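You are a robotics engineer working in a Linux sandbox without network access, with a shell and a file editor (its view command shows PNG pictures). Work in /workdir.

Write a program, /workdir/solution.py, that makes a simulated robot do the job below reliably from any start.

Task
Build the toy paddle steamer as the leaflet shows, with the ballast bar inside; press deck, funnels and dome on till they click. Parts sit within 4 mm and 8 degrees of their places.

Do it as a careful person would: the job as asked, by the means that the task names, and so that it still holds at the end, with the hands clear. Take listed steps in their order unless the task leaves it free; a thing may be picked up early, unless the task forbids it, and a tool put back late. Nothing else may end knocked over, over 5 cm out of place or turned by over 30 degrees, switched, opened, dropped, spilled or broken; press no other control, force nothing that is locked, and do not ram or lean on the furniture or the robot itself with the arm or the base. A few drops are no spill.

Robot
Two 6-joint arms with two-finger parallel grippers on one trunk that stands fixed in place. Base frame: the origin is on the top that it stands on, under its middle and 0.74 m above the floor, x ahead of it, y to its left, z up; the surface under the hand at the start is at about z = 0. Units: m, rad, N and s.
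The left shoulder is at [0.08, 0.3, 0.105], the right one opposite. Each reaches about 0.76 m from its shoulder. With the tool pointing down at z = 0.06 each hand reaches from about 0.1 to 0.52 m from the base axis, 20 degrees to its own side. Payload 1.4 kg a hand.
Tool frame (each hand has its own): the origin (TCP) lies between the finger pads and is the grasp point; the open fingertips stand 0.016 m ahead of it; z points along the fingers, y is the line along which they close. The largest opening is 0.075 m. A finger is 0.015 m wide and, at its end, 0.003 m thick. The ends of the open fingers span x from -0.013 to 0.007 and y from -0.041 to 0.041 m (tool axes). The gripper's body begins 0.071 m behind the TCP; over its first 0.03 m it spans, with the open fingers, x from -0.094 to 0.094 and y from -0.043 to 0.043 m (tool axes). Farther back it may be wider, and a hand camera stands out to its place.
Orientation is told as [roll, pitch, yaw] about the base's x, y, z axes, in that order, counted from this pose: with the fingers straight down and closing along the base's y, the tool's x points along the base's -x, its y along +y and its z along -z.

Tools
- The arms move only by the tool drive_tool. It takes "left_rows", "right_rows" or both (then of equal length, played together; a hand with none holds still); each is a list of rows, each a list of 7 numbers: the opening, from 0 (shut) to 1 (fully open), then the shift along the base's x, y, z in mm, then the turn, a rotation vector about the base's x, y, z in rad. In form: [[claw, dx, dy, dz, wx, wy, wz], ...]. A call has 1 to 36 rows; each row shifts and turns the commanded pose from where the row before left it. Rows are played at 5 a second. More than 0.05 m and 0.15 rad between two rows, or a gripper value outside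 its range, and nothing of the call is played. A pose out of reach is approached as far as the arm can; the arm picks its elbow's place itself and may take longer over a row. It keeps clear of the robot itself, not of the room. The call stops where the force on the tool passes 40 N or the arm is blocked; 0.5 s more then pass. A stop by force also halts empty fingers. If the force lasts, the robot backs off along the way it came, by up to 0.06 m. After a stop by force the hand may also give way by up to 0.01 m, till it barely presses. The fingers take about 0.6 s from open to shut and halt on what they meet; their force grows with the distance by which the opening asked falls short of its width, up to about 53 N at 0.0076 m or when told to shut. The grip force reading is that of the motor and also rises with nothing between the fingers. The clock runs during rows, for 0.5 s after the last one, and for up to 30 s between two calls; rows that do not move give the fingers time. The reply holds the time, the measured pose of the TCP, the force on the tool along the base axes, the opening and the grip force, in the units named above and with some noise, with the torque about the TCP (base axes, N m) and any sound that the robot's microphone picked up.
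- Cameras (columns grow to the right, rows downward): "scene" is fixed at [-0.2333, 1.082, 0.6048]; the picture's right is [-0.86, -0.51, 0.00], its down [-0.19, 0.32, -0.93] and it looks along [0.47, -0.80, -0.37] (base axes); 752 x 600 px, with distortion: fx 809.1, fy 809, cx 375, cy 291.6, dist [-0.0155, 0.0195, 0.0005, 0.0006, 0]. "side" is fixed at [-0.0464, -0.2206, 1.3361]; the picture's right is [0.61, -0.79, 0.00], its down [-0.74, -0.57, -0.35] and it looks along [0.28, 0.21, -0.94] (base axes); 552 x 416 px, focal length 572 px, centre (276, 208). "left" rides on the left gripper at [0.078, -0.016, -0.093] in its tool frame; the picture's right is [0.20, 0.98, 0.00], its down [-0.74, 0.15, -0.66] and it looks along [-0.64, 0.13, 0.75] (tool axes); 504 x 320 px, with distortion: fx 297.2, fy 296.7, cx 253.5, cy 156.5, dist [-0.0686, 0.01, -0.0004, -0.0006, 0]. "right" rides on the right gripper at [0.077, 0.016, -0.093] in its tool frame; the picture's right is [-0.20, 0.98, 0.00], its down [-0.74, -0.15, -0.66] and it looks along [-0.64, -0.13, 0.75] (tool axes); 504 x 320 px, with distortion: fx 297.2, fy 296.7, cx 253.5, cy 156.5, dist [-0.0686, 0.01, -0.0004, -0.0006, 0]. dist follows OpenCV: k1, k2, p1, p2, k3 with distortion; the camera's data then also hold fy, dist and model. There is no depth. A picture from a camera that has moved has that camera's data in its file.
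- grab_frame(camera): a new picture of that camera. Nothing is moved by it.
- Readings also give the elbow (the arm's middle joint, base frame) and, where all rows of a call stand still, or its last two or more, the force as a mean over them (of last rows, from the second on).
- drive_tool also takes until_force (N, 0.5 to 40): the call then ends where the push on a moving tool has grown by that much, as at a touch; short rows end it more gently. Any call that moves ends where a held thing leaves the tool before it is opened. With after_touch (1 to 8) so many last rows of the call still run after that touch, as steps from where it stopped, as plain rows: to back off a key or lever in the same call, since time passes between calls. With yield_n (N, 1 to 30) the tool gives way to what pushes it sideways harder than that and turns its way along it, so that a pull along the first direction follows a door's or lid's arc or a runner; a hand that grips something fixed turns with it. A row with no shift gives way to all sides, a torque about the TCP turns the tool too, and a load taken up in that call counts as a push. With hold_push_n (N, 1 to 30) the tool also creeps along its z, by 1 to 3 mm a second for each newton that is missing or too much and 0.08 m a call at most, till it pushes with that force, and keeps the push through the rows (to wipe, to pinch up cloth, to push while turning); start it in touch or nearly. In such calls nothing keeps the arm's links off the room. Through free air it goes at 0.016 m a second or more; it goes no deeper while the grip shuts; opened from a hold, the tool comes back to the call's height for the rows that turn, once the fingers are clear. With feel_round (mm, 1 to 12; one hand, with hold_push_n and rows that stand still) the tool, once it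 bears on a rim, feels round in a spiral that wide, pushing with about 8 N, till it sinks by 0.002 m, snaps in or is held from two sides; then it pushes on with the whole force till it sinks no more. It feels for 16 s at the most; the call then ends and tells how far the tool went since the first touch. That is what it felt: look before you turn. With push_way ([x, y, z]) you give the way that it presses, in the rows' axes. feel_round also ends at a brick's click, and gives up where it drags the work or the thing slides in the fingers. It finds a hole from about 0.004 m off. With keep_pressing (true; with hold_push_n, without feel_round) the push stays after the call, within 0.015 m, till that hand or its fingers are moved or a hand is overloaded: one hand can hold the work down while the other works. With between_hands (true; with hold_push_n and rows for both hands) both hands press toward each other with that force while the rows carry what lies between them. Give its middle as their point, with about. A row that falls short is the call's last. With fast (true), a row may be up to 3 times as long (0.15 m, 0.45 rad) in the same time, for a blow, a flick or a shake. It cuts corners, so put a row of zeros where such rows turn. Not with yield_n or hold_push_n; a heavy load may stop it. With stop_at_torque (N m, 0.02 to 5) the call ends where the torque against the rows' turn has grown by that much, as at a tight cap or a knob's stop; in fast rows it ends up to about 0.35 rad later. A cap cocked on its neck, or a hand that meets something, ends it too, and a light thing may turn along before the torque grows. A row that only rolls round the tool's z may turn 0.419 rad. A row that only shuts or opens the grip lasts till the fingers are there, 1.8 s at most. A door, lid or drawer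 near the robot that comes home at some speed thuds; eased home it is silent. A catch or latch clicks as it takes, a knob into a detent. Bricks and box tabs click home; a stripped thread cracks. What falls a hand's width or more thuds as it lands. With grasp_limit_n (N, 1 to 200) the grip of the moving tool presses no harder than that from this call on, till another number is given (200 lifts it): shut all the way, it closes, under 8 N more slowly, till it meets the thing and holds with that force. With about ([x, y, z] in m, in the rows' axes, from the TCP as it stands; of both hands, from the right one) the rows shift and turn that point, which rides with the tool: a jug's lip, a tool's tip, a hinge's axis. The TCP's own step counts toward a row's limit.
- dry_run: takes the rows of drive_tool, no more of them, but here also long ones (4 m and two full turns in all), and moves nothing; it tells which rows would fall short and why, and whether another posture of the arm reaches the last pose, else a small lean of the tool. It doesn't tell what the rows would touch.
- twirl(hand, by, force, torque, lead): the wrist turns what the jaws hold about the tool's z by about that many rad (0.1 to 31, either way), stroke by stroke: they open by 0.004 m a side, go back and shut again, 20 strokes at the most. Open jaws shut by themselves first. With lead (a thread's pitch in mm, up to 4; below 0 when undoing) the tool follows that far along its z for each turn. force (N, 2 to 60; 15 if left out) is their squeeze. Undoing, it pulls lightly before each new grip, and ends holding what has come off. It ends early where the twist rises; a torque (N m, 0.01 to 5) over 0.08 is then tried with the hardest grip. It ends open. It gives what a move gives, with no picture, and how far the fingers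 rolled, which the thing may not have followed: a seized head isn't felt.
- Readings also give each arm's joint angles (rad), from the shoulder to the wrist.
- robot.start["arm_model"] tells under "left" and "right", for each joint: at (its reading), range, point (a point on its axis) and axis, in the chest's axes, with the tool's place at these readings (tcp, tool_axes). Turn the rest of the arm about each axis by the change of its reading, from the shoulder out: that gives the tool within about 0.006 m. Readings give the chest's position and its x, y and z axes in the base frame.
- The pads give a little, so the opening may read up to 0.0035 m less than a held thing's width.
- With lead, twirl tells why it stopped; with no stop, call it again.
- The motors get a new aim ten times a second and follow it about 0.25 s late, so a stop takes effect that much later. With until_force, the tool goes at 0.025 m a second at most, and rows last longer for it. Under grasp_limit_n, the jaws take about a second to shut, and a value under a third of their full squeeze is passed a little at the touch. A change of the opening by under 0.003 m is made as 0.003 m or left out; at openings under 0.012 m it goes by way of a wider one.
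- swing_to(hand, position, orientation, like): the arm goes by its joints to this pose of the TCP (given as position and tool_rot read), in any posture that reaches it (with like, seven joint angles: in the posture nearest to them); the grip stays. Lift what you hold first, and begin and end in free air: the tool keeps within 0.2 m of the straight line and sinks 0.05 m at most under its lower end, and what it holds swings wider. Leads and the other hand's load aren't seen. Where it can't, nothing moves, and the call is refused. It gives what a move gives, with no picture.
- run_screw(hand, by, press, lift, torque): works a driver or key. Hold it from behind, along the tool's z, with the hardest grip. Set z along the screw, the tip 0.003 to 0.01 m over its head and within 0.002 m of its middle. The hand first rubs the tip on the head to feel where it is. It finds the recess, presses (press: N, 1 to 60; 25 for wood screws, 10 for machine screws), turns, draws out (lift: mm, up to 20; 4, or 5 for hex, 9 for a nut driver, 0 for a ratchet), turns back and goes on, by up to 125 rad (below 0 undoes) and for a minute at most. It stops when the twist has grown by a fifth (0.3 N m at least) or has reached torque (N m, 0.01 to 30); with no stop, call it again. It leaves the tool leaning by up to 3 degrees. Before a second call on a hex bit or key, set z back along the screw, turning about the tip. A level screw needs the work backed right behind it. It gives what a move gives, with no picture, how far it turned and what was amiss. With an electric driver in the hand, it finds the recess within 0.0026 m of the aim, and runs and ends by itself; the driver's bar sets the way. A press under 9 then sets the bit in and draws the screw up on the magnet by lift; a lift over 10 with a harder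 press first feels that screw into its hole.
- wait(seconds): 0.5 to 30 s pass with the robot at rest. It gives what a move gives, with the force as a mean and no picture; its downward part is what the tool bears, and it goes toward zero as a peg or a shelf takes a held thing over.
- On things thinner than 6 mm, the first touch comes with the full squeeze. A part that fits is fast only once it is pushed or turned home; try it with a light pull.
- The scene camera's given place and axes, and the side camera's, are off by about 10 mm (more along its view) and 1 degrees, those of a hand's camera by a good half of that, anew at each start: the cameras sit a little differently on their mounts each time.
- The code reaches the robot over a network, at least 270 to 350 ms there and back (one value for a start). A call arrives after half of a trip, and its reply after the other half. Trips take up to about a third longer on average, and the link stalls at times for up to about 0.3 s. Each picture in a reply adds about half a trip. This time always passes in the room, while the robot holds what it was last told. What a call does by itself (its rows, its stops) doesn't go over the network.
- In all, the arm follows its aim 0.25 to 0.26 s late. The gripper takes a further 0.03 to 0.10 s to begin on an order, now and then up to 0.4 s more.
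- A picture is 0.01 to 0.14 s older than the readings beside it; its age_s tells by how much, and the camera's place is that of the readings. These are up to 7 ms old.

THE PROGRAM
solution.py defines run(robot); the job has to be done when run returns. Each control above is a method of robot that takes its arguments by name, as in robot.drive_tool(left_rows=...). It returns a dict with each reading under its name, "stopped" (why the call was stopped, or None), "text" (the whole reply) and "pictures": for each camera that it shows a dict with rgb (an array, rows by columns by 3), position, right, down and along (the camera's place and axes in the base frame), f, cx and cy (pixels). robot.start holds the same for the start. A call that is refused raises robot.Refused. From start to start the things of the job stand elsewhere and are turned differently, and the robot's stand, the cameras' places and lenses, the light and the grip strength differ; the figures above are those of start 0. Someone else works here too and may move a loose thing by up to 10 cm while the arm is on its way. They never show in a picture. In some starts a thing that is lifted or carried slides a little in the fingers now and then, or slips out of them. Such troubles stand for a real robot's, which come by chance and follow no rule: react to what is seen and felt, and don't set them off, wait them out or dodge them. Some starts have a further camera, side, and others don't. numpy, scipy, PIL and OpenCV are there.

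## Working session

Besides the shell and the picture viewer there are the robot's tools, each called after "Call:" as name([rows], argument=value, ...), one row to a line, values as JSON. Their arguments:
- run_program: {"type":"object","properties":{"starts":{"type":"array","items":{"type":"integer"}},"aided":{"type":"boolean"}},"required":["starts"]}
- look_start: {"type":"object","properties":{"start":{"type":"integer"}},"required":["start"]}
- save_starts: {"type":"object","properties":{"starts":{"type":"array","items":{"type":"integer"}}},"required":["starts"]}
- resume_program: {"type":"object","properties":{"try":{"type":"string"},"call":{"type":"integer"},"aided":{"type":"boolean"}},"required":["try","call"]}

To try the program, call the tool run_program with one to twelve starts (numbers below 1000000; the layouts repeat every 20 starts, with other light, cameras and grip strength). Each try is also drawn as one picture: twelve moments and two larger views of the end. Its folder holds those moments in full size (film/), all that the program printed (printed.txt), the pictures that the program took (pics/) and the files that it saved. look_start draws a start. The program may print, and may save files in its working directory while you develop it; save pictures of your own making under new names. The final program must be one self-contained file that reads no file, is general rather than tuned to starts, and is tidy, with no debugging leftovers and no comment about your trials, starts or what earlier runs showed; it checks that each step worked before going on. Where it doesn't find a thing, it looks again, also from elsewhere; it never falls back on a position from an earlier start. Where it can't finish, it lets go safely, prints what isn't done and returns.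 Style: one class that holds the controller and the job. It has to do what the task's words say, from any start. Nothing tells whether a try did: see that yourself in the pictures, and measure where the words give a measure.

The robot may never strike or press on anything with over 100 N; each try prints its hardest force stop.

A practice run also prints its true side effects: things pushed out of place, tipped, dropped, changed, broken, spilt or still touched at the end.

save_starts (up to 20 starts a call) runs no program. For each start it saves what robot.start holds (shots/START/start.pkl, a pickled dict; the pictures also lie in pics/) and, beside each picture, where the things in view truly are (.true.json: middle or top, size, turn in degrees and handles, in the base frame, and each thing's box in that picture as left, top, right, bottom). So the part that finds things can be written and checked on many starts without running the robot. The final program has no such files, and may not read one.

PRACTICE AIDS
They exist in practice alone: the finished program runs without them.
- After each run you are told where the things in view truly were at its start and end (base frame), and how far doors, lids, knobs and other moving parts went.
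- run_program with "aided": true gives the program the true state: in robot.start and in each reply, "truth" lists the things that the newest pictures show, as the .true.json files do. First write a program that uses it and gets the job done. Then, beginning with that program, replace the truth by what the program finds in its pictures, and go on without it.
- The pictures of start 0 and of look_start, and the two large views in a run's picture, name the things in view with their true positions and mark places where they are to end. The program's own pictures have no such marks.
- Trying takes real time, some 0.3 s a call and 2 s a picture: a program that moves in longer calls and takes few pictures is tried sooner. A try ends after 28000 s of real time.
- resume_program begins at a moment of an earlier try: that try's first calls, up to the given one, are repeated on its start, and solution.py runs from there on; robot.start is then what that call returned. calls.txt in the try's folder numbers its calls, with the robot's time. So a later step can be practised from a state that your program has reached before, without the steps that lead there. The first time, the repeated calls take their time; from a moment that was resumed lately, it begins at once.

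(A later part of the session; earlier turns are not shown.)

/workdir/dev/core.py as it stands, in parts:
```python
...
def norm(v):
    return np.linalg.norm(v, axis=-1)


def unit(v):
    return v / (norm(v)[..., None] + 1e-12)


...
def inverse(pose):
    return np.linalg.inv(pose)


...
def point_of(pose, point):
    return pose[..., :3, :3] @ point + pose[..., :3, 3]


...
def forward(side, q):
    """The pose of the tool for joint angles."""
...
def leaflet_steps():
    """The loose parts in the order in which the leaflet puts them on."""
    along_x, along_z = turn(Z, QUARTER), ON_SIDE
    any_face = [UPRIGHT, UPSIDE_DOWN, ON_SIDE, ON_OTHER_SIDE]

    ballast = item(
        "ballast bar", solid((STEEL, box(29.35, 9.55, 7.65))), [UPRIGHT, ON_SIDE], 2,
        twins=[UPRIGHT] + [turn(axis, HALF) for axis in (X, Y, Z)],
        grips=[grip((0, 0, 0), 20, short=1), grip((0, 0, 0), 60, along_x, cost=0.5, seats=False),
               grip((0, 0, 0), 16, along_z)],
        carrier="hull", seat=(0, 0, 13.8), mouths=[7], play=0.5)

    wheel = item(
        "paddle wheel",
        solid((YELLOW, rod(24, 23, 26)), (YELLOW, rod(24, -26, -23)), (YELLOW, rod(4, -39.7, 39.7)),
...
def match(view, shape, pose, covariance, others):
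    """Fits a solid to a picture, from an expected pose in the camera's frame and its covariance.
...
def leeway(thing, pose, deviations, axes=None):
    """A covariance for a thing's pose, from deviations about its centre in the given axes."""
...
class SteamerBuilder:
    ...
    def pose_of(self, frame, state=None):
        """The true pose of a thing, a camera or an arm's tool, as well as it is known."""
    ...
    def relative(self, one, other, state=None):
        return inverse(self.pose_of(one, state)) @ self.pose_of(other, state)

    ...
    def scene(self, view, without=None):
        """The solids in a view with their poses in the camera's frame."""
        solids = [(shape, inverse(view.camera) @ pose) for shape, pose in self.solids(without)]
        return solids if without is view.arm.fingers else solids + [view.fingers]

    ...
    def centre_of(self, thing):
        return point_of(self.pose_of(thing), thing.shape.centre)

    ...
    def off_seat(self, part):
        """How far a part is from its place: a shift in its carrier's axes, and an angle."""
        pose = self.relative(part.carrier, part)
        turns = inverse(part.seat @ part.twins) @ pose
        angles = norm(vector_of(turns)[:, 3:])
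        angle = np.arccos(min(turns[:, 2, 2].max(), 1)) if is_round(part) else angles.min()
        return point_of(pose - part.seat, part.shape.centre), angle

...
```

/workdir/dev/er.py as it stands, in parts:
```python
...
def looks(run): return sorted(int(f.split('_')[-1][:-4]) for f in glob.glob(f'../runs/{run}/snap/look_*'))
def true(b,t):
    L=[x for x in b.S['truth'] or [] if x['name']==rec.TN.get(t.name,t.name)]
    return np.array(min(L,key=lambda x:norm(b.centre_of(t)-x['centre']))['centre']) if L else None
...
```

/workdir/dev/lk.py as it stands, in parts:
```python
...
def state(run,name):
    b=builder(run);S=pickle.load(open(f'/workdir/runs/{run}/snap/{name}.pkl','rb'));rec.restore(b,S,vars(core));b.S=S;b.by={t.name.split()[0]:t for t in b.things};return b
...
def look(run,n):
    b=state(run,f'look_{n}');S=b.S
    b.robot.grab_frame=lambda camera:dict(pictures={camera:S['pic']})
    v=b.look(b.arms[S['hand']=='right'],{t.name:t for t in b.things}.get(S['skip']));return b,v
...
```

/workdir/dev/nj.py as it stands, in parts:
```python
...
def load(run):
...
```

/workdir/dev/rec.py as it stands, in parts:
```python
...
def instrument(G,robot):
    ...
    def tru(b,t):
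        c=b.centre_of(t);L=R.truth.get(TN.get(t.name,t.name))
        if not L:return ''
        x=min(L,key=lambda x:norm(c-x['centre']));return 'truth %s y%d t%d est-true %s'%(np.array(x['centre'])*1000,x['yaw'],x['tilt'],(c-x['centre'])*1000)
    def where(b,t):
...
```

View /workdir/v/a.png

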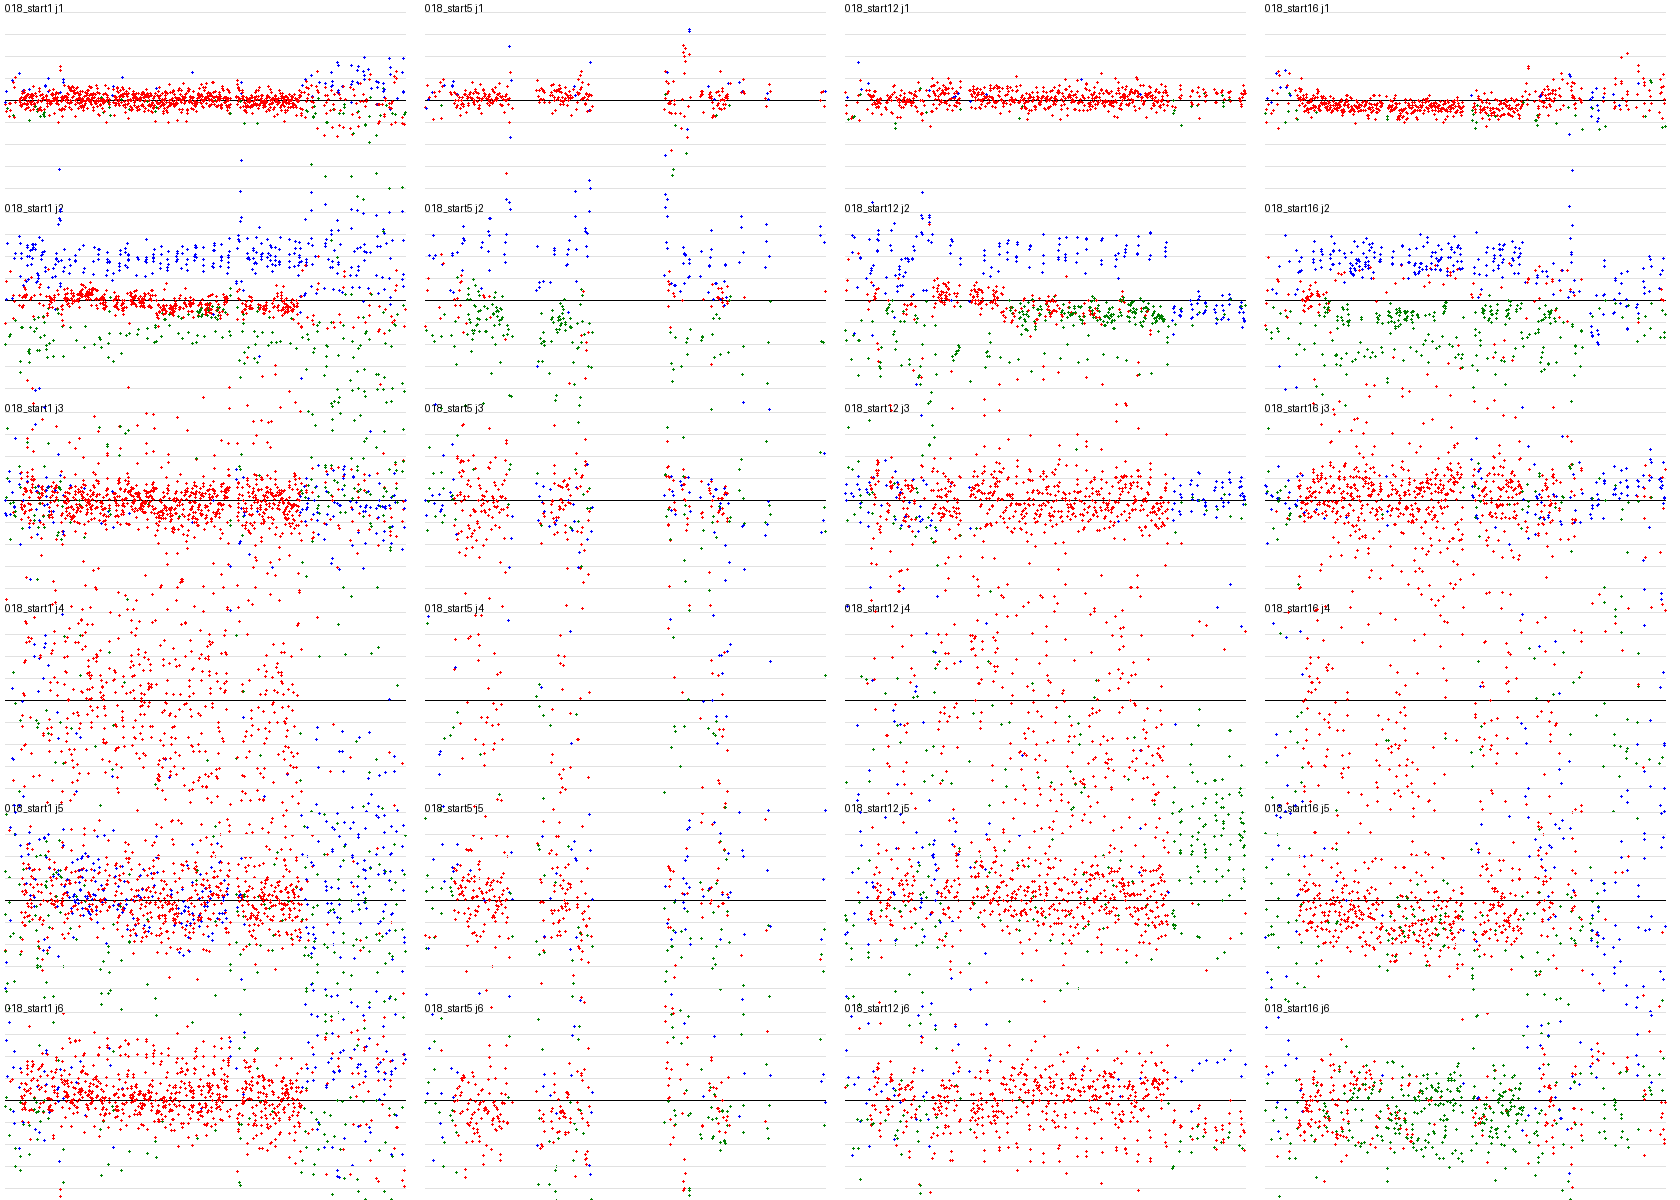

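```bash
cd /workdir/runs; for s in 1 12 16 5; do echo == $s; grep -E "foot_error|plan |> enter|inspect" 018_start$s/log.txt | sed 's/foot_error//; s/ballast bar/bar/; s/  */ /g; s/est-true/e/' | cut -c1-130 | awk 'NR<=42'; done | head -130
```

```text
== 1
 plan bar #58 left cost 0.71 w20 tilt 0 stop None
 > enter left 0.007 #71 t=214
 bar #90 [-0.3 -0.4 4.1] turn [-40.1 74.8 2.3] truth [295. 136. 27.] y91 t7 e [ 1.6 -2.6 -2.7]
 bar #90 [-0.3 -0.4 -2.9] turn [-40.1 74.8 2.3] truth [295. 136. 27.] y91 t7 e [ 1.6 -2.6 -2.7]
 bar #111 [ 0.3 -0.5 3. ] turn [-37.2 64.1 3.3] truth [296. 137. 27.] y91 t7 e [ 1. -4.2 -3.4]
 inspect bar left #118x4 None off [-0.5 -0.4 2.9] 72 [296.4 134.3 25.7] y-89 t4 truth [296. 137. 26.] y91 t7 e [ 0.4 -2.7 -0.3]
 plan bar #122 left cost 1.34 w20 tilt 4 stop None
 > enter left 0.007 #131 t=314
 bar #147 [ 0.1 -1.1 -0.6] turn [-9.2 -4.3 6. ] truth [295. 137. 23.] y90 t0 e [ 1. -3.4 -0.9]
 inspect bar left #154x4 None off [-0.9 -0.6 0.1] 23 [296. 134.9 22.9] y-90 t1 truth [295. 137. 23.] y90 t0 e [ 1. -2.1 -0.1]
 plan paddle wheel #159 left cost 0.89 w52 tilt 0 stop None
 > enter left 0.033 #170 t=403
 > enter left 0.0132 #187 t=428
 paddle wheel #202 [-9.1 -1.6 -2.5] turn [-61.5 54.2 1.7] truth [297. 266. 39.] y91 t9 e [-0.5 -0.2 -1. ]
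 inspect paddle wheel left #209x4 None off [0.3 0.7 0.1] 6 [297.5 258.8 42.6] y-90 t90 truth [297. 261. 43.] y90 t11 e [ 0.5 -2.2 
 plan deck #213 left cost 0.09 w8 tilt 9 stop None
 > enter left 0.008 #227 t=506
 deck #254 [0.6 2.3 0.2] turn [ 9.1 4.1 -10.9] truth [299. 138. 78.] y-91 t1 e [ 0.5 -3.4 -1.8]
 deck #277 [0.9 3.4 0.4] turn [ 9.5 4. -22.3] truth [300. 138. 78.] y-91 t1 e [ 0.9 -4.8 -1.5]
 deck #309 [-0.4 1.8 0.2] turn [ 7.2 1.8 -7.8] truth [299. 139. 78.] y-91 t0 e [ 0.7 -4.4 -1.5]
 deck #348 [0.8 2.1 0. ] turn [ 5. -1.8 -3.7] truth [299. 138. 78.] y-90 t0 e [ 1.2 -4.9 -1.6]
 deck #367 [-3.6 0.2 8. ] turn [ 1.7 55.6 2.4] truth [298. 140. 73.] y-90 t3 e [ 0.6 -4.6 -1.2]
 deck #367 [-3.6 0.2 -0. ] turn [ 1.7 55.6 2.4] truth [298. 140. 73.] y-90 t3 e [ 0.6 -4.6 -1.2]
 deck #401 [-3.2 0.4 8.4] turn [ 1.9 58. 0.2] truth [299. 139. 73.] y-90 t3 e [ 0.4 -4. -1. ]
 deck #401 [-3.2 0.4 0.4] turn [ 1.9 58. 0.2] truth [299. 139. 73.] y-90 t3 e [ 0.4 -4. -1. ]
 > enter left 0.008 #421 t=813
 deck #450 [-4.6 0.4 8.9] turn [-1.3 59.9 -1. ] truth [299. 141. 73.] y-90 t3 e [ 1.1 -4.4 -0.7]
 deck #450 [-4.6 0.4 0.9] turn [-1.3 59.9 -1. ] truth [299. 141. 73.] y-90 t3 e [ 1.1 -4.4 -0.7]
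 deck #470 [0.1 0.4 0.6] turn [-4.7 -0.8 0.3] truth [300. 138. 78.] y-90 t0 e [ 0.5 -4.1 -0.9]
 deck #483 [-5.4 -0.2 7.2] turn [-14.2 49.4 5.1] truth [300. 142. 73.] y-90 t4 e [ 0.8 -4.5 -1.8]
 deck #483 [-5.4 -0.2 -0.8] turn [-14.2 49.4 5.1] truth [300. 142. 73.] y-90 t4 e [ 0.8 -4.5 -1.8]
 deck #516 [0.3 1.5 0.6] turn [14.9 2.1 -7.4] truth [301. 138. 78.] y-90 t1 e [ 0.6 -4.5 -1.3]
 deck #553 [-4.2 0.1 7.2] turn [-1.6 51.1 3.9] truth [301. 141. 73.] y-90 t3 e [ 0.4 -4.3 -1.6]
 deck #553 [-4.2 0.1 -0.8] turn [-1.6 51.1 3.9] truth [301. 141. 73.] y-90 t3 e [ 0.4 -4.3 -1.6]
 deck #581 [-2.6 -0.1 7.4] turn [-3.1 51.3 3.4] truth [301. 139. 73.] y-90 t3 e [ 0.3 -4. -1.4]
 deck #581 [-2.6 -0.1 -0.6] turn [-3.1 51.3 3.4] truth [301. 139. 73.] y-90 t3 e [ 0.3 -4. -1.4]
 deck #609 [-0.6 1.5 0.8] turn [12.3 6.5 -6. ] truth [303. 140. 78.] y-90 t1 e [-0.3 -5.2 -1.4]
 deck #637 [0.7 1.3 0. ] turn [ 9.5 2.9 -7.5] truth [303. 139. 78.] y-91 t1 e [-0.4 -5.2 -1.8]
 deck #673 [ 0.4 0.3 -0.5] turn [ 3.3 -0.2 -2.2] truth [302. 139. 78.] y-90 t0 e [ 0. -4.6 -2. ]
 deck #691 [ 0.2 0.2 -0.2] turn [0.9 1.4 1.4] truth [302. 139. 78.] y-90 t0 e [-0.1 -4.5 -1.7]
 deck #711 [ 0. 0.2 -0.7] turn [-1. -4.7 -0.2] truth [302. 140. 78.] y-90 t0 e [ 0.2 -4.8 -2.4]
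 deck #745 [-5.4 -0.1 7.2] turn [ 0.5 51.8 5.6] truth [302. 142. 73.] y-90 t3 e [ 0.5 -3.6 -1.6]
== 12
 plan bar #58 left cost 0.71 w20 tilt 0 stop None
 > enter left 0.007 #71 t=235
 bar #87 [-0.4 -0.4 4.1] turn [-16.6 30.6 -2. ] truth [295. 37. 28.] y91 t4 e [ 0.6 -2.7 -2.1]
 bar #87 [-0.4 -0.4 -2.9] turn [-16.6 30.6 -2. ] truth [295. 37. 28.] y91 t4 e [ 0.6 -2.7 -2.1]
 > enter left 0.007 #103 t=308
 bar #119 [-0.2 -0.5 0.2] turn [-9.3 7.8 -0.8] truth [295. 37. 23.] y91 t1 e [ 0.6 -1.9 -0.1]
 inspect bar left #126x4 None off [-1. -0.1 0.5] 28 [295.6 36.2 23.5] y-90 t2 truth [295. 37. 23.] y91 t0 e [ 0.6 -0.8 0.5]
 plan paddle wheel #130 left cost 0.90 w52 tilt 0 stop None
 > enter left 0.033 #141 t=383
 > enter left 0.0132 #161 t=415
 paddle wheel #176 [-0.9 -1.5 0.9] turn [-26.6 25.8 -2.7] truth [294. 161. 44.] y-90 t10 e [ 0.6 -0.9 -1.3]
 inspect paddle wheel left #183x4 None off [-0.4 -0.6 0.2] 4 [294.9 160.2 42.9] y-90 t90 truth [294. 162. 43.] y-90 t11 e [ 0.9 -1
 plan deck #187 left cost 0.08 w8 tilt 11 stop None
 plan deck #214 left cost 0.19 w8 tilt 9 stop None
 > enter left 0.008 #230 t=574
 deck #272 [7.5 0.5 8.4] turn [-37.6 -53.6 7.8] truth [296. 30. 73.] y-90 t4 e [ 1.3 -0.8 -1.6]
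 deck #272 [7.5 0.5 0.4] turn [-37.6 -53.6 7.8] truth [296. 30. 73.] y-90 t4 e [ 1.3 -0.8 -1.6]
 > enter left 0.008 #315 t=753
 deck #355 [8.8 0.6 2. ] turn [-40.1 -53.9 9.2] truth [296. 29. 74.] y-90 t4 e [ 1.5 -1. -1. ]
 deck #393 [ 1.8 -0. -0.8] turn [ -2.5 -12.5 2.3] truth [295. 34. 76.] y-90 t1 e [ 1. -0.3 -1.1]
 deck #414 [ 0.7 0.2 -0.8] turn [ 0.1 -11.4 4.4] truth [295. 35. 76.] y-90 t1 e [ 1.1 -0.2 -0.9]
 deck #438 [-0.7 1.2 0.8] turn [11.6 12.1 -0.2] truth [296. 36. 77.] y-90 t1 e [ 0.8 -0.6 -0.7]
 deck #471 [-0.3 -0. 0.1] turn [-0.7 5.6 -3.5] truth [295. 36. 77.] y-90 t0 e [ 0.9 -1.1 -0.5]
 deck #504 [ 2.4 -0. -0.8] turn [ -6.3 -14. 3.3] truth [295. 33. 76.] y-90 t1 e [ 1.2 -0.3 -1.3]
 deck #544 [ 0.5 -1.4 0.5] turn [-6.2 4.3 -5.2] truth [294. 35. 78.] y-90 t1 e [ 0.7 -1. -1.2]
 deck #561 [ 0. -0.7 0.3] turn [-6.6 6.2 -2.3] truth [295. 35. 78.] y-90 t1 e [ 0.5 -0.6 -1.5]
 deck #589 [0.1 1. 0.6] turn [ 2.3 8.9 -0.9] truth [296. 35. 78.] y-90 t0 e [ 0.8 -0.7 -1.4]
 deck #613 [-0.2 1.4 0.4] turn [ 1.9 8.4 -2.2] truth [296. 35. 78.] y-90 t0 e [ 1.3 -0.5 -1.4]
 deck #652 [ 1.6 -0.1 -0.8] turn [-6.3 -4.9 3.2] truth [295. 34. 77.] y-90 t1 e [ 0.9 -0.9 -1.5]
 deck #688 [ 0.8 0.2 -1.3] turn [-8.3 -4.2 5.9] truth [295. 34. 76.] y-90 t1 e [ 1.5 -0.2 -1. ]
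 deck #712 [-0.9 0.4 -1.9] turn [-9.2 -4. 0.2] truth [295. 35. 77.] y-90 t1 e [ 1.9 0.1 -2.6]
 deck #744 [ 2.1 0.2 -0.6] turn [-20.4 -25.7 6.7] truth [296. 33. 75.] y-90 t3 e [ 0.7 -0.3 -1.5]
 deck #775 [-0.4 -0.2 -0.2] turn [-0.4 6.9 -2.6] truth [295. 35. 77.] y-90 t0 e [ 0.6 -0.7 -0.8]
 deck #814 [ 1.2 -0. -1. ] turn [ 0.8 -6.9 3.3] truth [295. 34. 76.] y-90 t1 e [ 0.7 -0.8 -0.7]
== 16
 plan bar #86 left cost 1.20 w20 tilt 10 stop None
 > enter left 0.007 #100 t=307
 bar #135 [0.1 0.3 3.1] turn [-13. 36.4 6.5] truth [345. 138. 28.] y-89 t5 e [ 0.9 -2.9 -3.3]
 bar #135 [ 0.1 0.3 -3.9] turn [-13. 36.4 6.5] truth [345. 138. 28.] y-89 t5 e [ 0.9 -2.9 -3.3]
 bar #157 [ 1.1 -0.5 4.1] turn [-26.3 10.6 4.1] truth [345. 137. 29.] y-89 t3 e [ 0.2 -2.6 -2.7]
 bar #157 [ 1.1 -0.5 -2.9] turn [-26.3 10.6 4.1] truth [345. 137. 29.] y-89 t3 e [ 0.2 -2.6 -2.7]
 bar #182 [ 1.8 -0.6 3.9] turn [-17. 2.6 2. ] truth [344. 136. 29.] y-89 t3 e [ 1.2 -1.9 -2.5]
 bar #182 [ 1.8 -0.6 -3.1] turn [-17. 2.6 2. ] truth [344. 136. 29.] y-89 t3 e [ 1.2 -1.9 -2.5]
 bar #190 [ 1.8 -0.6 3.9] turn [-18.9 5.5 1.2] truth [344. 137. 29.] y-89 t3 e [ 1. -2.9 -2.6]
 bar #190 [ 1.8 -0.6 -3.1] turn [-18.9 5.5 1.2] truth [344. 137. 29.] y-89 t3 e [ 1. -2.9 -2.6]
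 bar #205 [ 1.8 -0.6 3.8] turn [-20.6 5.4 0.3] truth [344. 137. 29.] y-89 t3 e [ 1. -2.6 -2.8]
 bar #205 [ 1.8 -0.6 -3.2] turn [-20.6 5.4 0.3] truth [344. 137. 29.] y-89 t3 e [ 1. -2.6 -2.8]
 bar #220 [ 1.8 -0.3 3.9] turn [-24.9 11.1 0.6] truth [345. 137. 29.] y-89 t3 e [ 0.5 -2.6 -2.8]
 bar #220 [ 1.8 -0.3 -3.1] turn [-24.9 11.1 0.6] truth [345. 137. 29.] y-89 t3 e [ 0.5 -2.6 -2.8]
 bar #237 [ 2.1 -0.6 3.7] turn [-16.3 4.8 0.5] truth [344. 136. 29.] y-89 t3 e [ 1.3 -1.6 -2.8]
 bar #237 [ 2.1 -0.6 -3.3] turn [-16.3 4.8 0.5] truth [344. 136. 29.] y-89 t3 e [ 1.3 -1.6 -2.8]
 bar #245 [ 2.1 -0.6 3.7] turn [-16.4 7.1 0.3] truth [344. 136. 29.] y-89 t3 e [ 1.2 -1.7 -2.8]
 bar #245 [ 2.1 -0.6 -3.3] turn [-16.4 7.1 0.3] truth [344. 136. 29.] y-89 t3 e [ 1.2 -1.7 -2.8]
 bar #253 [ 2.2 -0.6 3.7] turn [-17. 7.4 0.3] truth [344. 136. 29.] y-89 t3 e [ 1.2 -1.7 -2.9]
 bar #253 [ 2.2 -0.6 -3.3] turn [-17. 7.4 0.3] truth [344. 136. 29.] y-89 t3 e [ 1.2 -1.7 -2.9]
 bar #260 [ 2.3 -0.6 3.6] turn [-17.6 7.6 0.3] truth [344. 136. 29.] y-89 t3 e [ 1.3 -1.7 -3. ]
 bar #260 [ 2.3 -0.6 -3.4] turn [-17.6 7.6 0.3] truth [344. 136. 29.] y-89 t3 e [ 1.3 -1.7 -3. ]
 bar #270 [ 1.9 -0.4 3.6] turn [-15.5 8.9 0.2] truth [344. 137. 29.] y-89 t3 e [ 1.5 -2.1 -3. ]
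 bar #270 [ 1.9 -0.4 -3.4] turn [-15.5 8.9 0.2] truth [344. 137. 29.] y-89 t3 e [ 1.5 -2.1 -3. ]
 bar #278 [ 2. -0.4 3.6] turn [-17.1 11.2 0.1] truth [344. 137. 29.] y-89 t3 e [ 1.4 -2.3 -3. ]
 bar #278 [ 2. -0.4 -3.4] turn [-17.1 11.2 0.1] truth [344. 137. 29.] y-89 t3 e [ 1.4 -2.3 -3. ]
 bar #286 [ 2. -0.4 3.6] turn [-17.2 11.2 0. ] truth [344. 137. 29.] y-89 t3 e [ 1.3 -2.3 -3.1]
 bar #286 [ 2. -0.4 -3.4] turn [-17.2 11.2 0. ] truth [344. 137. 29.] y-89 t3 e [ 1.3 -2.3 -3.1]
 bar #293 [ 1.9 -0.5 3.6] turn [-18.5 13.3 -0. ] truth [344. 137. 29.] y-89 t3 e [ 1.5 -2. -3.1]
 bar #293 [ 1.9 -0.5 -3.4] turn [-18.5 13.3 -0. ] truth [344. 137. 29.] y-89 t3 e [ 1.5 -2. -3.1]
 bar #300 [ 2. -0.5 3.6] turn [-17.6 14.3 0.1] truth [344. 137. 29.] y-89 t4 e [ 1.6 -1.9 -3.1]
 bar #300 [ 2. -0.5 -3.4] turn [-17.6 14.3 0.1] truth [344. 137. 29.] y-89 t4 e [ 1.6 -1.9 -3.1]
 bar #318 [ 2.1 -0.6 3.6] turn [-19.1 14. 0.4] truth [344. 137. 29.] y-89 t4 e [ 1.4 -2. -3.2]
 bar #318 [ 2.1 -0.6 -3.4] turn [-19.1 14. 0.4] truth [344. 137. 29.] y-89 t4 e [ 1.4 -2. -3.2]
 > enter left 0.007 #332 t=672
 bar #351 [ 0.1 -0.5 3.5] turn [-9.6 -1.9 -0.1] truth [344. 139. 30.] y-89 t3 e [ 1.6 -1.6 -3.8]
 bar #351 [ 0.1 -0.5 -3.5] turn [-9.6 -1.9 -0.1] truth [344. 139. 30.] y-89 t3 e [ 1.6 -1.6 -3.8]
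 bar #376 [ 0.9 -0.6 3.7] turn [-11.3 -5.2 0.7] truth [344. 138. 30.] y-89 t3 e [ 1.4 -1.6 -3.8]
 bar #376 [ 0.9 -0.6 -3.3] turn [-11.3 -5.2 0.7] truth [344. 138. 30.] y-89 t3 e [ 1.4 -1.6 -3.8]
 bar #396 [ 1.3 -0.5 3.4] turn [-9.8 -2.7 -0.8] truth [344. 138. 30.] y-89 t3 e [ 1.5 -1.9 -3.9]
 bar #396 [ 1.3 -0.5 -3.6] turn [-9.8 -2.7 -0.8] truth [344. 138. 30.] y-89 t3 e [ 1.5 -1.9 -3.9]
 bar #413 [ 1.7 -0.2 3.3] turn [-9.5 -1.9 -0.2] truth [344. 138. 30.] y-89 t3 e [ 2. -2.1 -4. ]
== 5
 plan bar #58 left cost 1.21 w20 tilt 10 stop None
 > enter left 0.007 #68 t=216
 bar #87 [-0.4 -0.5 3.6] turn [-10.8 2.6 2.4] truth [344. -62. 30.] y-89 t3 e [ 0.3 -1.6 -3.8]
 bar #87 [-0.4 -0.5 -3.4] turn [-10.8 2.6 2.4] truth [344. -62. 30.] y-89 t3 e [ 0.3 -1.6 -3.8]
 bar #126 [ 0.7 0.6 -1.9] turn [-1.3 3.8 1.3] truth [345. -63. 31.] y-89 t3 e [ 0.5 -1.4 -3.3]
 bar #144 [ 0.5 -0.7 3.5] turn [-2.3 1.6 2.3] truth [344. -62. 30.] y-89 t3 e [ 0.1 -2.1 -3.8]
 bar #144 [ 0.5 -0.7 -3.5] turn [-2.3 1.6 2.3] truth [344. -62. 30.] y-89 t3 e [ 0.1 -2.1 -3.8]
 bar #179 [ 1.2 -0. 2.7] turn [-3.1 1.6 -0.3] truth [344. -63. 29.] y-89 t3 e [ 0.5 -1.8 -3.6]
```

```bash
cd /workdir/dev; grep -n -B9 "deck #691" ../runs/018_start1/log.txt | cut -c1-200; cat lk.py | head -40; python3 lk.py 018_start1 691 691r
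```

```text
390-  look left #678 hull:0.95/5/179 deck:0.70/1/262 | inhand [-0.1  0.   0.2] [-9.5 14.4  5.9] off [ 1.   0.4 13.7] 16
391-  line_up left #680x2 miss [ 0.2 -0.4 -0.3  5.4  5.7 -1.3]
392-  look left #681 hull:0.95/1/177 deck:0.67/1/236 | inhand [-0.  -0.   0.1] [-8.5 14.6  6.1] off [ 0.6  0.7 14.2] 17
393-  line_up left #683x2 miss [ 0.3 -0.4 -0.   6.   5.4 -0.8]
394-  look left #684 hull:0.95/0/178 deck:0.70/1/252 | inhand [-0.  -0.   0.1] [-7.9 15.3  6.5] off [ 0.5  0.7 14.2] 16
395-  line_up left #685 miss [ 0.3 -0.4 -0.   6.8  5.3  0.8]
396-  look left #686 hull:0.95/1/178 deck:0.70/1/258 | inhand [-0.   0.   0.1] [-6.9 14.6  6.4] off [ 0.6  0.7 14. ] 16
397-  sink left 0.08664 #690x4 False left 3.4 F[-2.   2.1  3.2] w6.9
398-  look left #691 hull:0.94/1/256 deck:0.61/3/226 | inhand [-0.1  0.   0.2] [-16.4  13.8   4.2] off [0.3 0.2 7.7] 2
399:  foot_error deck #691 [ 0.2  0.2 -0.2] turn [0.9 1.4 1.4] truth [302. 139.  78.] y-90 t0 est-true [-0.1 -4.5 -1.7]
"""replay a recorded look: lk.py run n [n...]"""
import sys,pickle,time,glob,rec,core
from viz import *
from core import *
_B={}
def builder(run):
    if run not in _B:
        S=pickle.load(open(f'/workdir/runs/{run}/snap/start.pkl','rb')) if glob.glob(f'/workdir/runs/{run}/snap/start.pkl') else pickle.load(open('/workdir/shots/0/start.pkl','rb'))
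        _B.clear();_B[run]=SteamerBuilder(Record(start=S))
    return _B[run]
def state(run,name):
    b=builder(run);S=pickle.load(open(f'/workdir/runs/{run}/snap/{name}.pkl','rb'));rec.restore(b,S,vars(core));b.S=S;b.by={t.name.split()[0]:t for t in b.things};return b
def raw(run,n):
    b=state(run,f'look_{n}');S=b.S;arm=b.arms[S['hand']=='right']
    arm.q=backward(arm.side,read_camera(S['pic'])@inverse(arm.camera.local));return b,b.new_view(arm,S['pic'])
def look(run,n):
    b=state(run,f'look_{n}');S=b.S
    b.robot.grab_frame=lambda camera:dict(pictures={camera:S['pic']})
    v=b.look(b.arms[S['hand']=='right'],{t.name:t for t in b.things}.get(S['skip']));return b,v
def told(b): return ' '.join('%s%s:%.2f/%.0f/%d'%('' if t.seen else '!',t.name.split()[-1][:6],t.fit.share,t.fit.surprise,t.fit.length) for t in b.things if t.seen is not None)
if __name__=='__main__':
    ims=[];run=None
    for a in sys.argv[1:]:
        if 'start' in a:run=a;continue
        b,v=look(run,int(a.rstrip('r')));print(a,told(b));ims.append(draw(b,v,2,[] if a[-1]=='r' else None))
    mont(ims,'../v/a.png',2 if len(ims)<=4 else 3,1 if len(ims)<=4 else .66,rot=True)
691 hull:0.94/1/256 deck:0.61/3/226
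691r hull:0.94/1/256 deck:0.61/3/226
```

View /workdir/v/a.png

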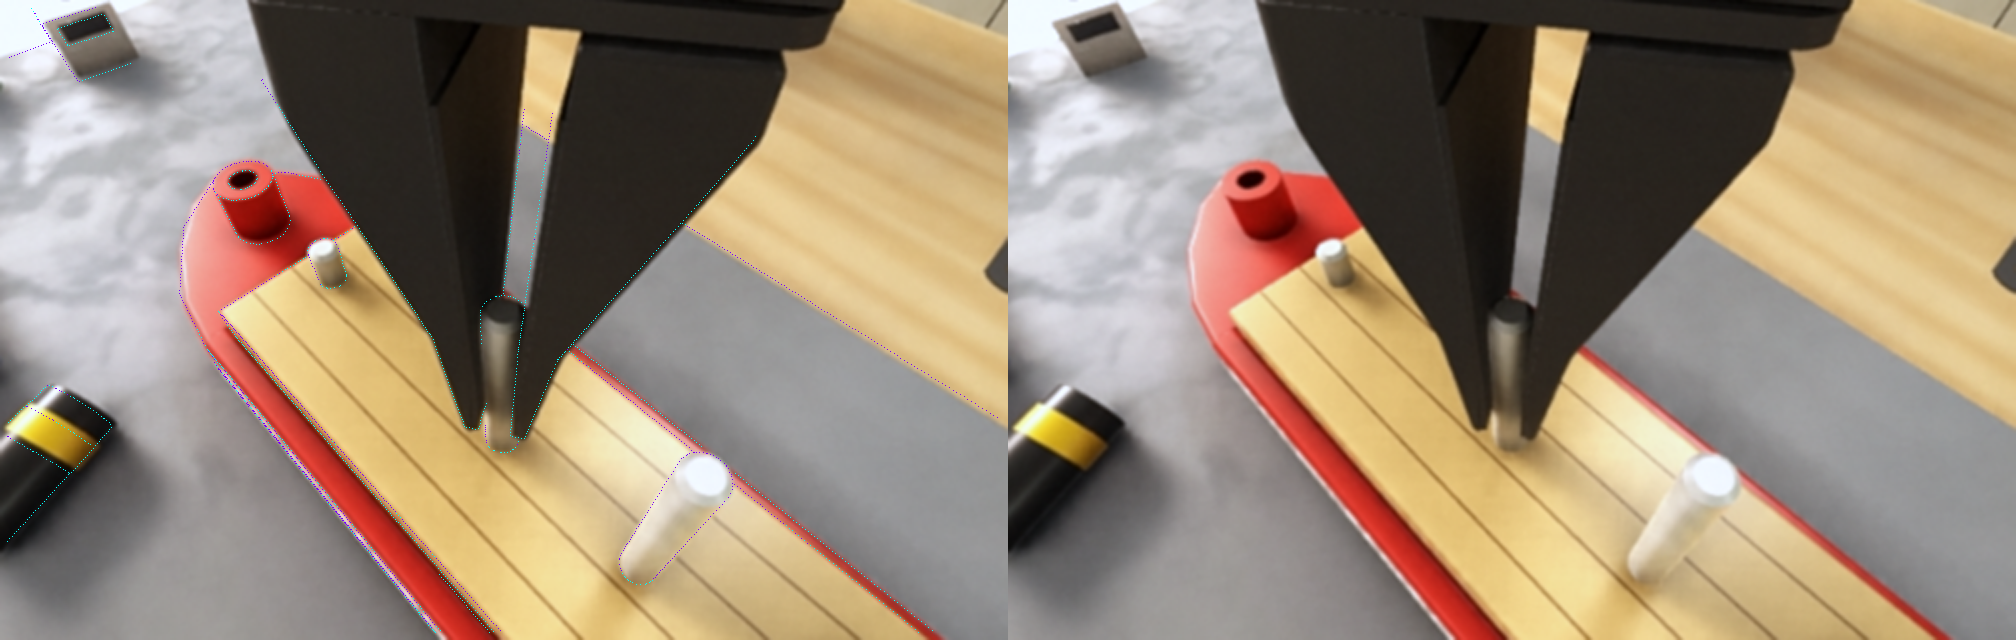

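```bash
cd /workdir/dev; cat er.py | head -30; cat > b1.py <<'EOF'
from lk import *
np.set_printoptions(precision=1,suppress=True,linewidth=200)
from collections import defaultdict
for run in sys.argv[1:]:
    N=sorted(int(f.split('_')[-1][:-4]) for f in glob.glob(f'../runs/{run}/snap/look_*'));A=defaultdict(list)
    for n in N:
        S=pickle.load(open(f'../runs/{run}/snap/look_{n}.pkl','rb'));a=S['arms'][S['hand']=='right']
        if not a['load']:continue
        key=(a['load'],tuple(np.round(a['taken_from'][:2,3],3)))
        if len(A[key])>=14:continue
        b,v=look(run,n);p=v.arm.load
        if norm(b.off_seat(p)[0][:2])>0.02:continue
        def err(t):
            L=[x for x in S['truth'] if x['name']==rec.TN.get(t.name,t.name)];c=b.centre_of(t)
            return min([c-x['centre'] for x in L],key=norm)*1000 if L else np.full(3,np.nan)
        s=unit(b.centre_of(p)-v.camera[:3,3]);h=unit(s*[1,1,0]);F=np.array([h,np.cross([0,0,1],h),[0,0,1]])
        A[key].append(np.r_[F@err(p),F@err(b.hull),F@(err(p)-err(b.hull)),np.degrees(np.arcsin(-s[2])),np.degrees(np.arctan2(h[1],h[0])),b.state[v.arm.camera.slot][:3]*1000])
    for k,L in A.items():
        if L:
            m=np.nanmean(L,0);print(run[4:],k[0][:8].ljust(8),'%2d'%len(L),'part',m[:3],'hull',m[3:6],'rel',m[6:9],'el %.0f az %.0f'%tuple(m[9:11]),'cam',m[11:])
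EOF
export OMP_NUM_THREADS=1; (python3 b1.py 018_start1 018_start5 018_start3 > /tmp/o1 2>/dev/null & python3 b1.py 018_start12 018_start16 > /tmp/o2 2>/dev/null; wait; cat /tmp/o1 /tmp/o2)
```

```text
"""er.py run...: error of the load relative to the hull, per part"""
from lk import *
np.set_printoptions(precision=1,suppress=True,linewidth=200,floatmode='fixed',sign=' ')
def looks(run): return sorted(int(f.split('_')[-1][:-4]) for f in glob.glob(f'../runs/{run}/snap/look_*'))
def true(b,t):
    L=[x for x in b.S['truth'] or [] if x['name']==rec.TN.get(t.name,t.name)]
    return np.array(min(L,key=lambda x:norm(b.centre_of(t)-x['centre']))['centre']) if L else None
if __name__=='__main__':
  for run in sys.argv[1:]:
    D={}
    for n in looks(run):
        b=state(run,f'look_{n}');arm=b.arms[b.S['hand']=='right']
        if not arm.load or len(D.get(arm.load.name,[]))>=6:continue
        b,v=look(run,n);p=arm.load;tp,th=true(b,p),true(b,b.hull)
        if tp is None or th is None:continue
        e=(b.centre_of(p)-tp)-(b.centre_of(b.hull)-th);ray=unit(b.centre_of(p)-v.camera[:3,3])
        T=b.relative(arm.camera,p);f=match(v,p.shape,T,leeway(p,b.pose_of(p),np.array([6,6,6,30,30,30])*.001),b.scene(v,p))
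        free=norm(point_of(f.pose,p.shape.centre))-norm(point_of(T,p.shape.centre)) if f else np.nan
        D.setdefault(p.name,[]).append(np.r_[e*1000,e@ray*1000,ray,free*1000,b.state[arm.camera.slot][:3]*1000,arm.side])
    for k,d in D.items():
        d=np.array(d);m=d.mean(0);print(run[4:],'%-12s'%k,'LR'[int(m[-1]<0)],len(d),'err',m[:3],'sd',d.std(0)[:3],'along %.1f'%m[3],'ray',m[4:7],'free %.1f'%m[7],'cam',m[8:11])
start1 ballast   8 part [ 2.9  0.6 -1.8] hull [2.9 0.6 0. ] rel [-0.  -0.  -1.8] el 57 az -79 cam [ 1.4  6.7 10.8]
start1 ballast   4 part [ 3.1  0.4 -1.1] hull [2.7 0.5 0.1] rel [ 0.4 -0.1 -1.2] el 46 az -80 cam [ 1.5  6.5 10.6]
start1 paddle w  8 part [ 1.5  0.4 -0.7] hull [ 2.8  0.3 -1.9] rel [-1.3  0.1  1.2] el 60 az -78 cam [ 1.6  6.3 10.4]
start1 deck     14 part [ 2.1  3.2 -1.3] hull [0.  1.8 0.1] rel [ 2.   1.4 -1.4] el 68 az -138 cam [ 1.4  6.2 10.5]
start1 deck     14 part [-0.2 -1.4 -1.9] hull [-1.9 -1.4  0.1] rel [ 1.7 -0.  -2. ] el 55 az 47 cam [ 0.6  6.  10.8]
start5 ballast  14 part [ 1.5 -0.1 -3.2] hull [-0.1 -0.2  0. ] rel [ 1.6  0.1 -3.2] el 45 az -77 cam [-1.5  0.9  6.9]
start5 ballast   6 part [-0.2 -0.  -1.8] hull [-1.   0.7  0. ] rel [ 0.8 -0.7 -1.8] el 53 az 75 cam [  2.2  -5.1 -12.4]
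start5 paddle w  9 part [ 0.3  0.2 -0.1] hull [-0.3 -0.2  0. ] rel [ 0.6  0.4 -0.1] el 52 az -78 cam [-1.9  1.2  6.4]
start5 deck      4 part [ 0.9 -0.5  0.3] hull [0.3 0.5 0. ] rel [ 0.6 -1.   0.3] el 34 az 13 cam [-1.8  1.2  6.2]
start5 lifebuoy  4 part [-1.2  0.1 -0.1] hull [-0.3 -0.1 -0. ] rel [-0.9  0.2 -0.1] el 51 az 137 cam [  2.2  -5.4 -12.3]
start5 barrel    4 part [-1.3 -1.4 -0.3] hull [-0.6 -0.7  0. ] rel [-0.7 -0.7 -0.3] el 50 az 77 cam [  2.3  -5.3 -12.3]
start5 cabin     5 part [-0.1 -1.3 -1.6] hull [-0.7 -0.3  0.1] rel [ 0.6 -1.  -1.6] el 41 az 79 cam [  2.4  -5.2 -12.3]
start5 roof      4 part [-0.3 -0.9 -0.5] hull [-0.3 -0.3  0.1] rel [ 0.  -0.7 -0.5] el 48 az 78 cam [  2.4  -5.2 -12.4]
start5 rear fun  6 part [-0.5  1.  -0.1] hull [0.1 0.5 0.1] rel [-0.6  0.5 -0.2] el 72 az -153 cam [-1.6  1.1  6.2]
start5 rear fun  3 part [-0.2 -0.9 -0.4] hull [ 0.3 -0.9 -0.3] rel [-0.4 -0.  -0.1] el -13 az -21 cam [-1.5  1.2  6.3]
start5 front fu  4 part [ 0.9 -2.  -0.7] hull [-0.4 -1.1 -0.2] rel [ 1.3 -0.9 -0.4] el -26 az 4 cam [  2.4  -5.2 -12.3]
start5 wheelhou  5 part [-1.4 -0.8 -0.4] hull [-1.1 -0.6 -0.1] rel [-0.2 -0.2 -0.3] el 50 az 75 cam [  2.5  -5.2 -12.3]
start5 dome      5 part [ 1.   0.8 -0.2] hull [ 1.1  0.6 -0.1] rel [-0.1  0.2 -0.1] el 60 az -96 cam [  2.5  -5.2 -12.4]
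start5 mast      4 part [ 1.   1.1 -0.6] hull [ 0.9  0.9 -0.1] rel [ 0.1  0.2 -0.5] el 63 az -108 cam [  2.5  -5.2 -12.4]
start3 ballast   6 part [ 3.7 -0.5 -1. ] hull [ 1.8 -0.6  0. ] rel [ 1.9  0.1 -1.1] el 11 az 8 cam [-0.9 -2.8  6.8]
start3 ballast  10 part [ 2.5  1.6 -2.1] hull [1.6 1.7 0.2] rel [ 0.9 -0.2 -2.3] el 45 az -77 cam [-1.7 -2.4  6.6]
start12 ballast   8 part [ 2.2  0.6 -1.1] hull [2.1 0.6 0.1] rel [ 0.1 -0.  -1.2] el 54 az -79 cam [ 2.7  0.2 -1.8]
start12 paddle w  8 part [ 1.1  0.3 -0.1] hull [0.9 0.2 0.2] rel [ 0.2  0.1 -0.3] el 57 az -80 cam [ 2.7  0.3 -2.4]
start12 deck     14 part [-0.1 -1.7 -1.1] hull [-1.1 -1.   0.3] rel [ 1.  -0.7 -1.4] el 61 az 68 cam [ 3.   0.4 -2.5]
start16 ballast  14 part [ 2.5  0.3 -2.6] hull [0.5 0.5 0. ] rel [ 1.9 -0.2 -2.6] el 43 az -77 cam [-0.1 -0.1  2.8]
start16 ballast  14 part [ 0.7  0.7 -2.6] hull [-0.7  0.6  0.1] rel [ 1.4  0.  -2.7] el 53 az -75 cam [-0.1 -0.6  1.2]
start16 paddle w 10 part [-0.8 -0.8 -0.6] hull [-1.2 -1.   0.1] rel [ 0.4  0.2 -0.7] el 57 az 103 cam [-0.3 -0.4  1.4]
start16 deck      2 part [-0.4 -1.2 -0.1] hull [0.4 0.2 0.1] rel [-0.8 -1.5 -0.2] el 62 az 52 cam [-0.2 -0.3  1.3]
```

```bash
cd /workdir/dev; cat > b2.py <<'EOF'
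from er import *
for a in sys.argv[2:]:
    run,lo,hi=a.split(':');print(run)
    for n in looks(run):
        if int(lo)<=n<=int(hi):
            b,v=look(run,n);arm=v.arm;p=b.by[sys.argv[1]];R=forward(arm.side,arm.q);T=b.pose_of(arm);tp=true(b,p)
            if tp is None or p.local is None:continue
            P=b.relative(arm.camera,p);f=match(v,p.shape,P,leeway(p,b.pose_of(p),np.array([6,6,6,60,60,60])*.001),b.scene(v,p))
            fp=point_of(v.camera@f.pose,p.shape.centre) if f else tp*np.nan
            print(n,'L' if arm.load else ' ','tool-read',(T-R)[:3,3]*1000,'in tool: est',point_of(inverse(T),b.centre_of(p))*1000,'true',point_of(inverse(T),tp)*1000,'free',point_of(inverse(T),fp)*1000,'tilt free %.1f est %.1f true %d'%(np.degrees(np.arccos(abs((v.camera@f.pose)[2,2]))),np.degrees(np.arccos(abs(b.pose_of(p)[2,2]))),[x['tilt'] for x in b.S['truth'] if x['name']==rec.TN.get(p.name,p.name)][0]) if f else '')
EOF
python3 b2.py ballast 018_start5:58:90 018_start16:86:135 018_start12:58:90
```

```text
018_start5
58   tool-read [ 1.5  1.2 -1.2] in tool: est [-22.7   5.6  72.2] true [-22.8   5.4  71.9] free [-21.7   4.9  71.2] tilt free 2.3 est 0.0 true 0
60   tool-read [-1.2  0.5 -0.4] in tool: est [-1.6 -0.3 41.4] true [-0.9  0.4 40.9] free [-3.3  0.3 44.4] tilt free 2.5 est 0.1 true 0
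63   tool-read [-0.6  0.7 -0.5] in tool: est [-0.6 -0.6 13.2] true [  0.2   0.1  12.7] free [ 0.7 -0.7 12.6] tilt free 1.3 est 0.1 true 0
69 L tool-read [-0.8  1.5 -4.3] in tool: est [-0.7  0.2 10.9] true [-0.0  0.0  8.1] free [-1.1  0.1 11.4] tilt free 4.1 est 2.6 true 0
73 L tool-read [-1.4  1.1 -4.1] in tool: est [-0.8  0.2 10.9] true [-0.1  0.0  7.9] free [-1.2  0.1 11.5] tilt free 2.0 est 0.9 true 2
76 L tool-read [-1.9  0.8 -4.2] in tool: est [-0.8  0.1 10.9] true [ 0.6  0.0  7.8] free [-1.2  0.1 11.4] tilt free 1.9 est 0.9 true 2
81 L tool-read [-1.5  0.6 -4.2] in tool: est [-0.9  0.1 10.9] true [ 0.2 -0.3  7.9] free [-1.3  0.0 11.5] tilt free 1.9 est 0.8 true 2
87 L tool-read [-1.2  0.9 -3.4] in tool: est [-1.1  0.1 11.0] true [ 0.0 -0.1  7.1] free [-2.2  0.2 12.5] tilt free 2.3 est 0.6 true 3
018_start16
86   tool-read [ 1.9 -2.5 -2.6] in tool: est [-21.6   1.2  68.1] true [-21.7   0.9  67.8] free [-22.0  -0.3  67.8] tilt free 2.3 est 0.0 true 0
88   tool-read [-0.9 -4.8 -3.1] in tool: est [-1.9 -0.8 43.3] true [-3.4 -1.6 43.2] free [-2.5 -0.6 43.7] tilt free 1.8 est 0.1 true 0
91   tool-read [-1.5 -5.0 -2.1] in tool: est [-1.5  0.5 14.2] true [-3.0 -0.3 14.2] free [-6.7  1.9 19.5] tilt free 4.2 est 0.3 true 0
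101 L tool-read [ 3.2 -0.1 -2.7] in tool: est [-1.0  0.0 10.4] true [ 0.6 -1.3  8.2] free [-2.1 -0.1 12.0] tilt free 4.0 est 1.7 true 1
106 L tool-read [ 2.6 -0.8 -3.2] in tool: est [-1.4  0.0 10.9] true [-0.3 -1.6  8.1] free [-2.0 -0.0 11.9] tilt free 2.0 est 1.1 true 1
111 L tool-read [ 2.8 -0.8 -3.2] in tool: est [-1.3  0.0 10.9] true [ 0.8 -0.8  8.5] free [-1.8 -0.1 11.6] tilt free 1.4 est 0.8 true 2
117 L tool-read [ 2.5 -1.2 -3.3] in tool: est [-1.3  0.0 10.9] true [ 0.6 -0.9  8.5] free [-1.9 -0.1 11.7] tilt free 1.5 est 0.6 true 2
121 L tool-read [ 2.8 -0.7 -3.3] in tool: est [-1.4  0.0 10.9] true [ 1.0 -1.0  8.4] free [-1.9 -0.1 11.8] tilt free 0.9 est 0.7 true 3
130 L tool-read [ 2.6 -1.1 -3.4] in tool: est [-1.3  0.0 10.8] true [ 0.6 -1.0  8.4] free [-1.7 -0.1 11.5] tilt free 1.1 est 0.7 true 2
135 L tool-read [ 2.7 -1.4 -2.5] in tool: est [-1.6  0.0 11.1] true [ 0.8 -0.8  7.4] free [-2.5 -0.0 12.3] tilt free 2.8 est 2.2 true 5
018_start12
58   tool-read [ 2.5 -6.5 -3.3] in tool: est [-24.1   3.6  64.8] true [-24.1   2.7  64.6] free [-25.0   3.2  64.7] tilt free 2.2 est 0.0 true 0
61   tool-read [  3.5 -12.0  -3.1] in tool: est [ 2.0 -3.0 38.8] true [ 1.6 -2.9 38.5] free [ 3.5 -3.0 37.3] tilt free 1.1 est 0.2 true 0
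64   tool-read [  3.2 -10.7  -2.4] in tool: est [-0.4  1.9 13.4] true [-0.9  2.1 13.1] free [-3.4  3.0 17.0] tilt free 3.0 est 0.2 true 0
72 L tool-read [ 6.0 13.1 -5.1] in tool: est [-0.9  0.0  9.7] true [ 1.0 -1.7  8.1] free [-0.6 -0.2  9.1] tilt free 2.1 est 2.2 true 0
77 L tool-read [ 5.7 12.7 -5.3] in tool: est [-1.0 -0.1  9.9] true [ 1.8 -1.3  7.8] free [-0.7 -0.4  9.4] tilt free 1.9 est 0.8 true 1
80 L tool-read [ 5.7 12.5 -5.3] in tool: est [-1.0 -0.0  9.8] true [ 1.4 -0.9  8.0] free [-0.4 -0.5  9.0] tilt free 1.6 est 0.6 true 1
87 L tool-read [ 6.2 12.3 -3.7] in tool: est [-1.2 -0.1 10.1] true [ 1.6 -0.7  8.2] free [-1.4 -0.2 10.3] tilt free 2.6 est 2.0 true 4
```

```bash
cd /workdir/dev; cat zm.py; python3 zm.py 018_start5 73:ballast 018_start16 106:ballast
```

```text
"""zm.py run n[:name]...: zoom on a thing, raw and with its model"""
from lk import *
ims=[]
for a in sys.argv[1:]:
    if 'start' in a:run=a;continue
    n,*nm=a.split(':');b,v=look(run,int(n));t=b.by[nm[0]] if nm else v.arm.load;print(a,told(b))
    px=project(v,apply(b.relative(v.arm.camera,t),t.shape.corners));c=(px.max(0)+px.min(0))/2;r=int((px.max(0)-px.min(0)).max()/2+(int(nm[1]) if len(nm)>1 else 14))
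    k=max(2,round(240/r))
    for th in ([],None):
        im=np.pad(draw(b,v,k,th),((400*k,400*k),(400*k,400*k),(0,0)));x,y=((c+400)*k).astype(int)
        ims.append(cv2.resize(im[y-r*k:y+r*k,x-r*k:x+r*k],(480,480),interpolation=cv2.INTER_AREA))
mont(ims,'../v/a.png',4,1,rot=True)
73:ballast hull:0.91/4/338 bar:0.84/5/84 cabin:0.77/1/81
106:ballast hull:0.91/3/327 bar:0.89/2/82
```

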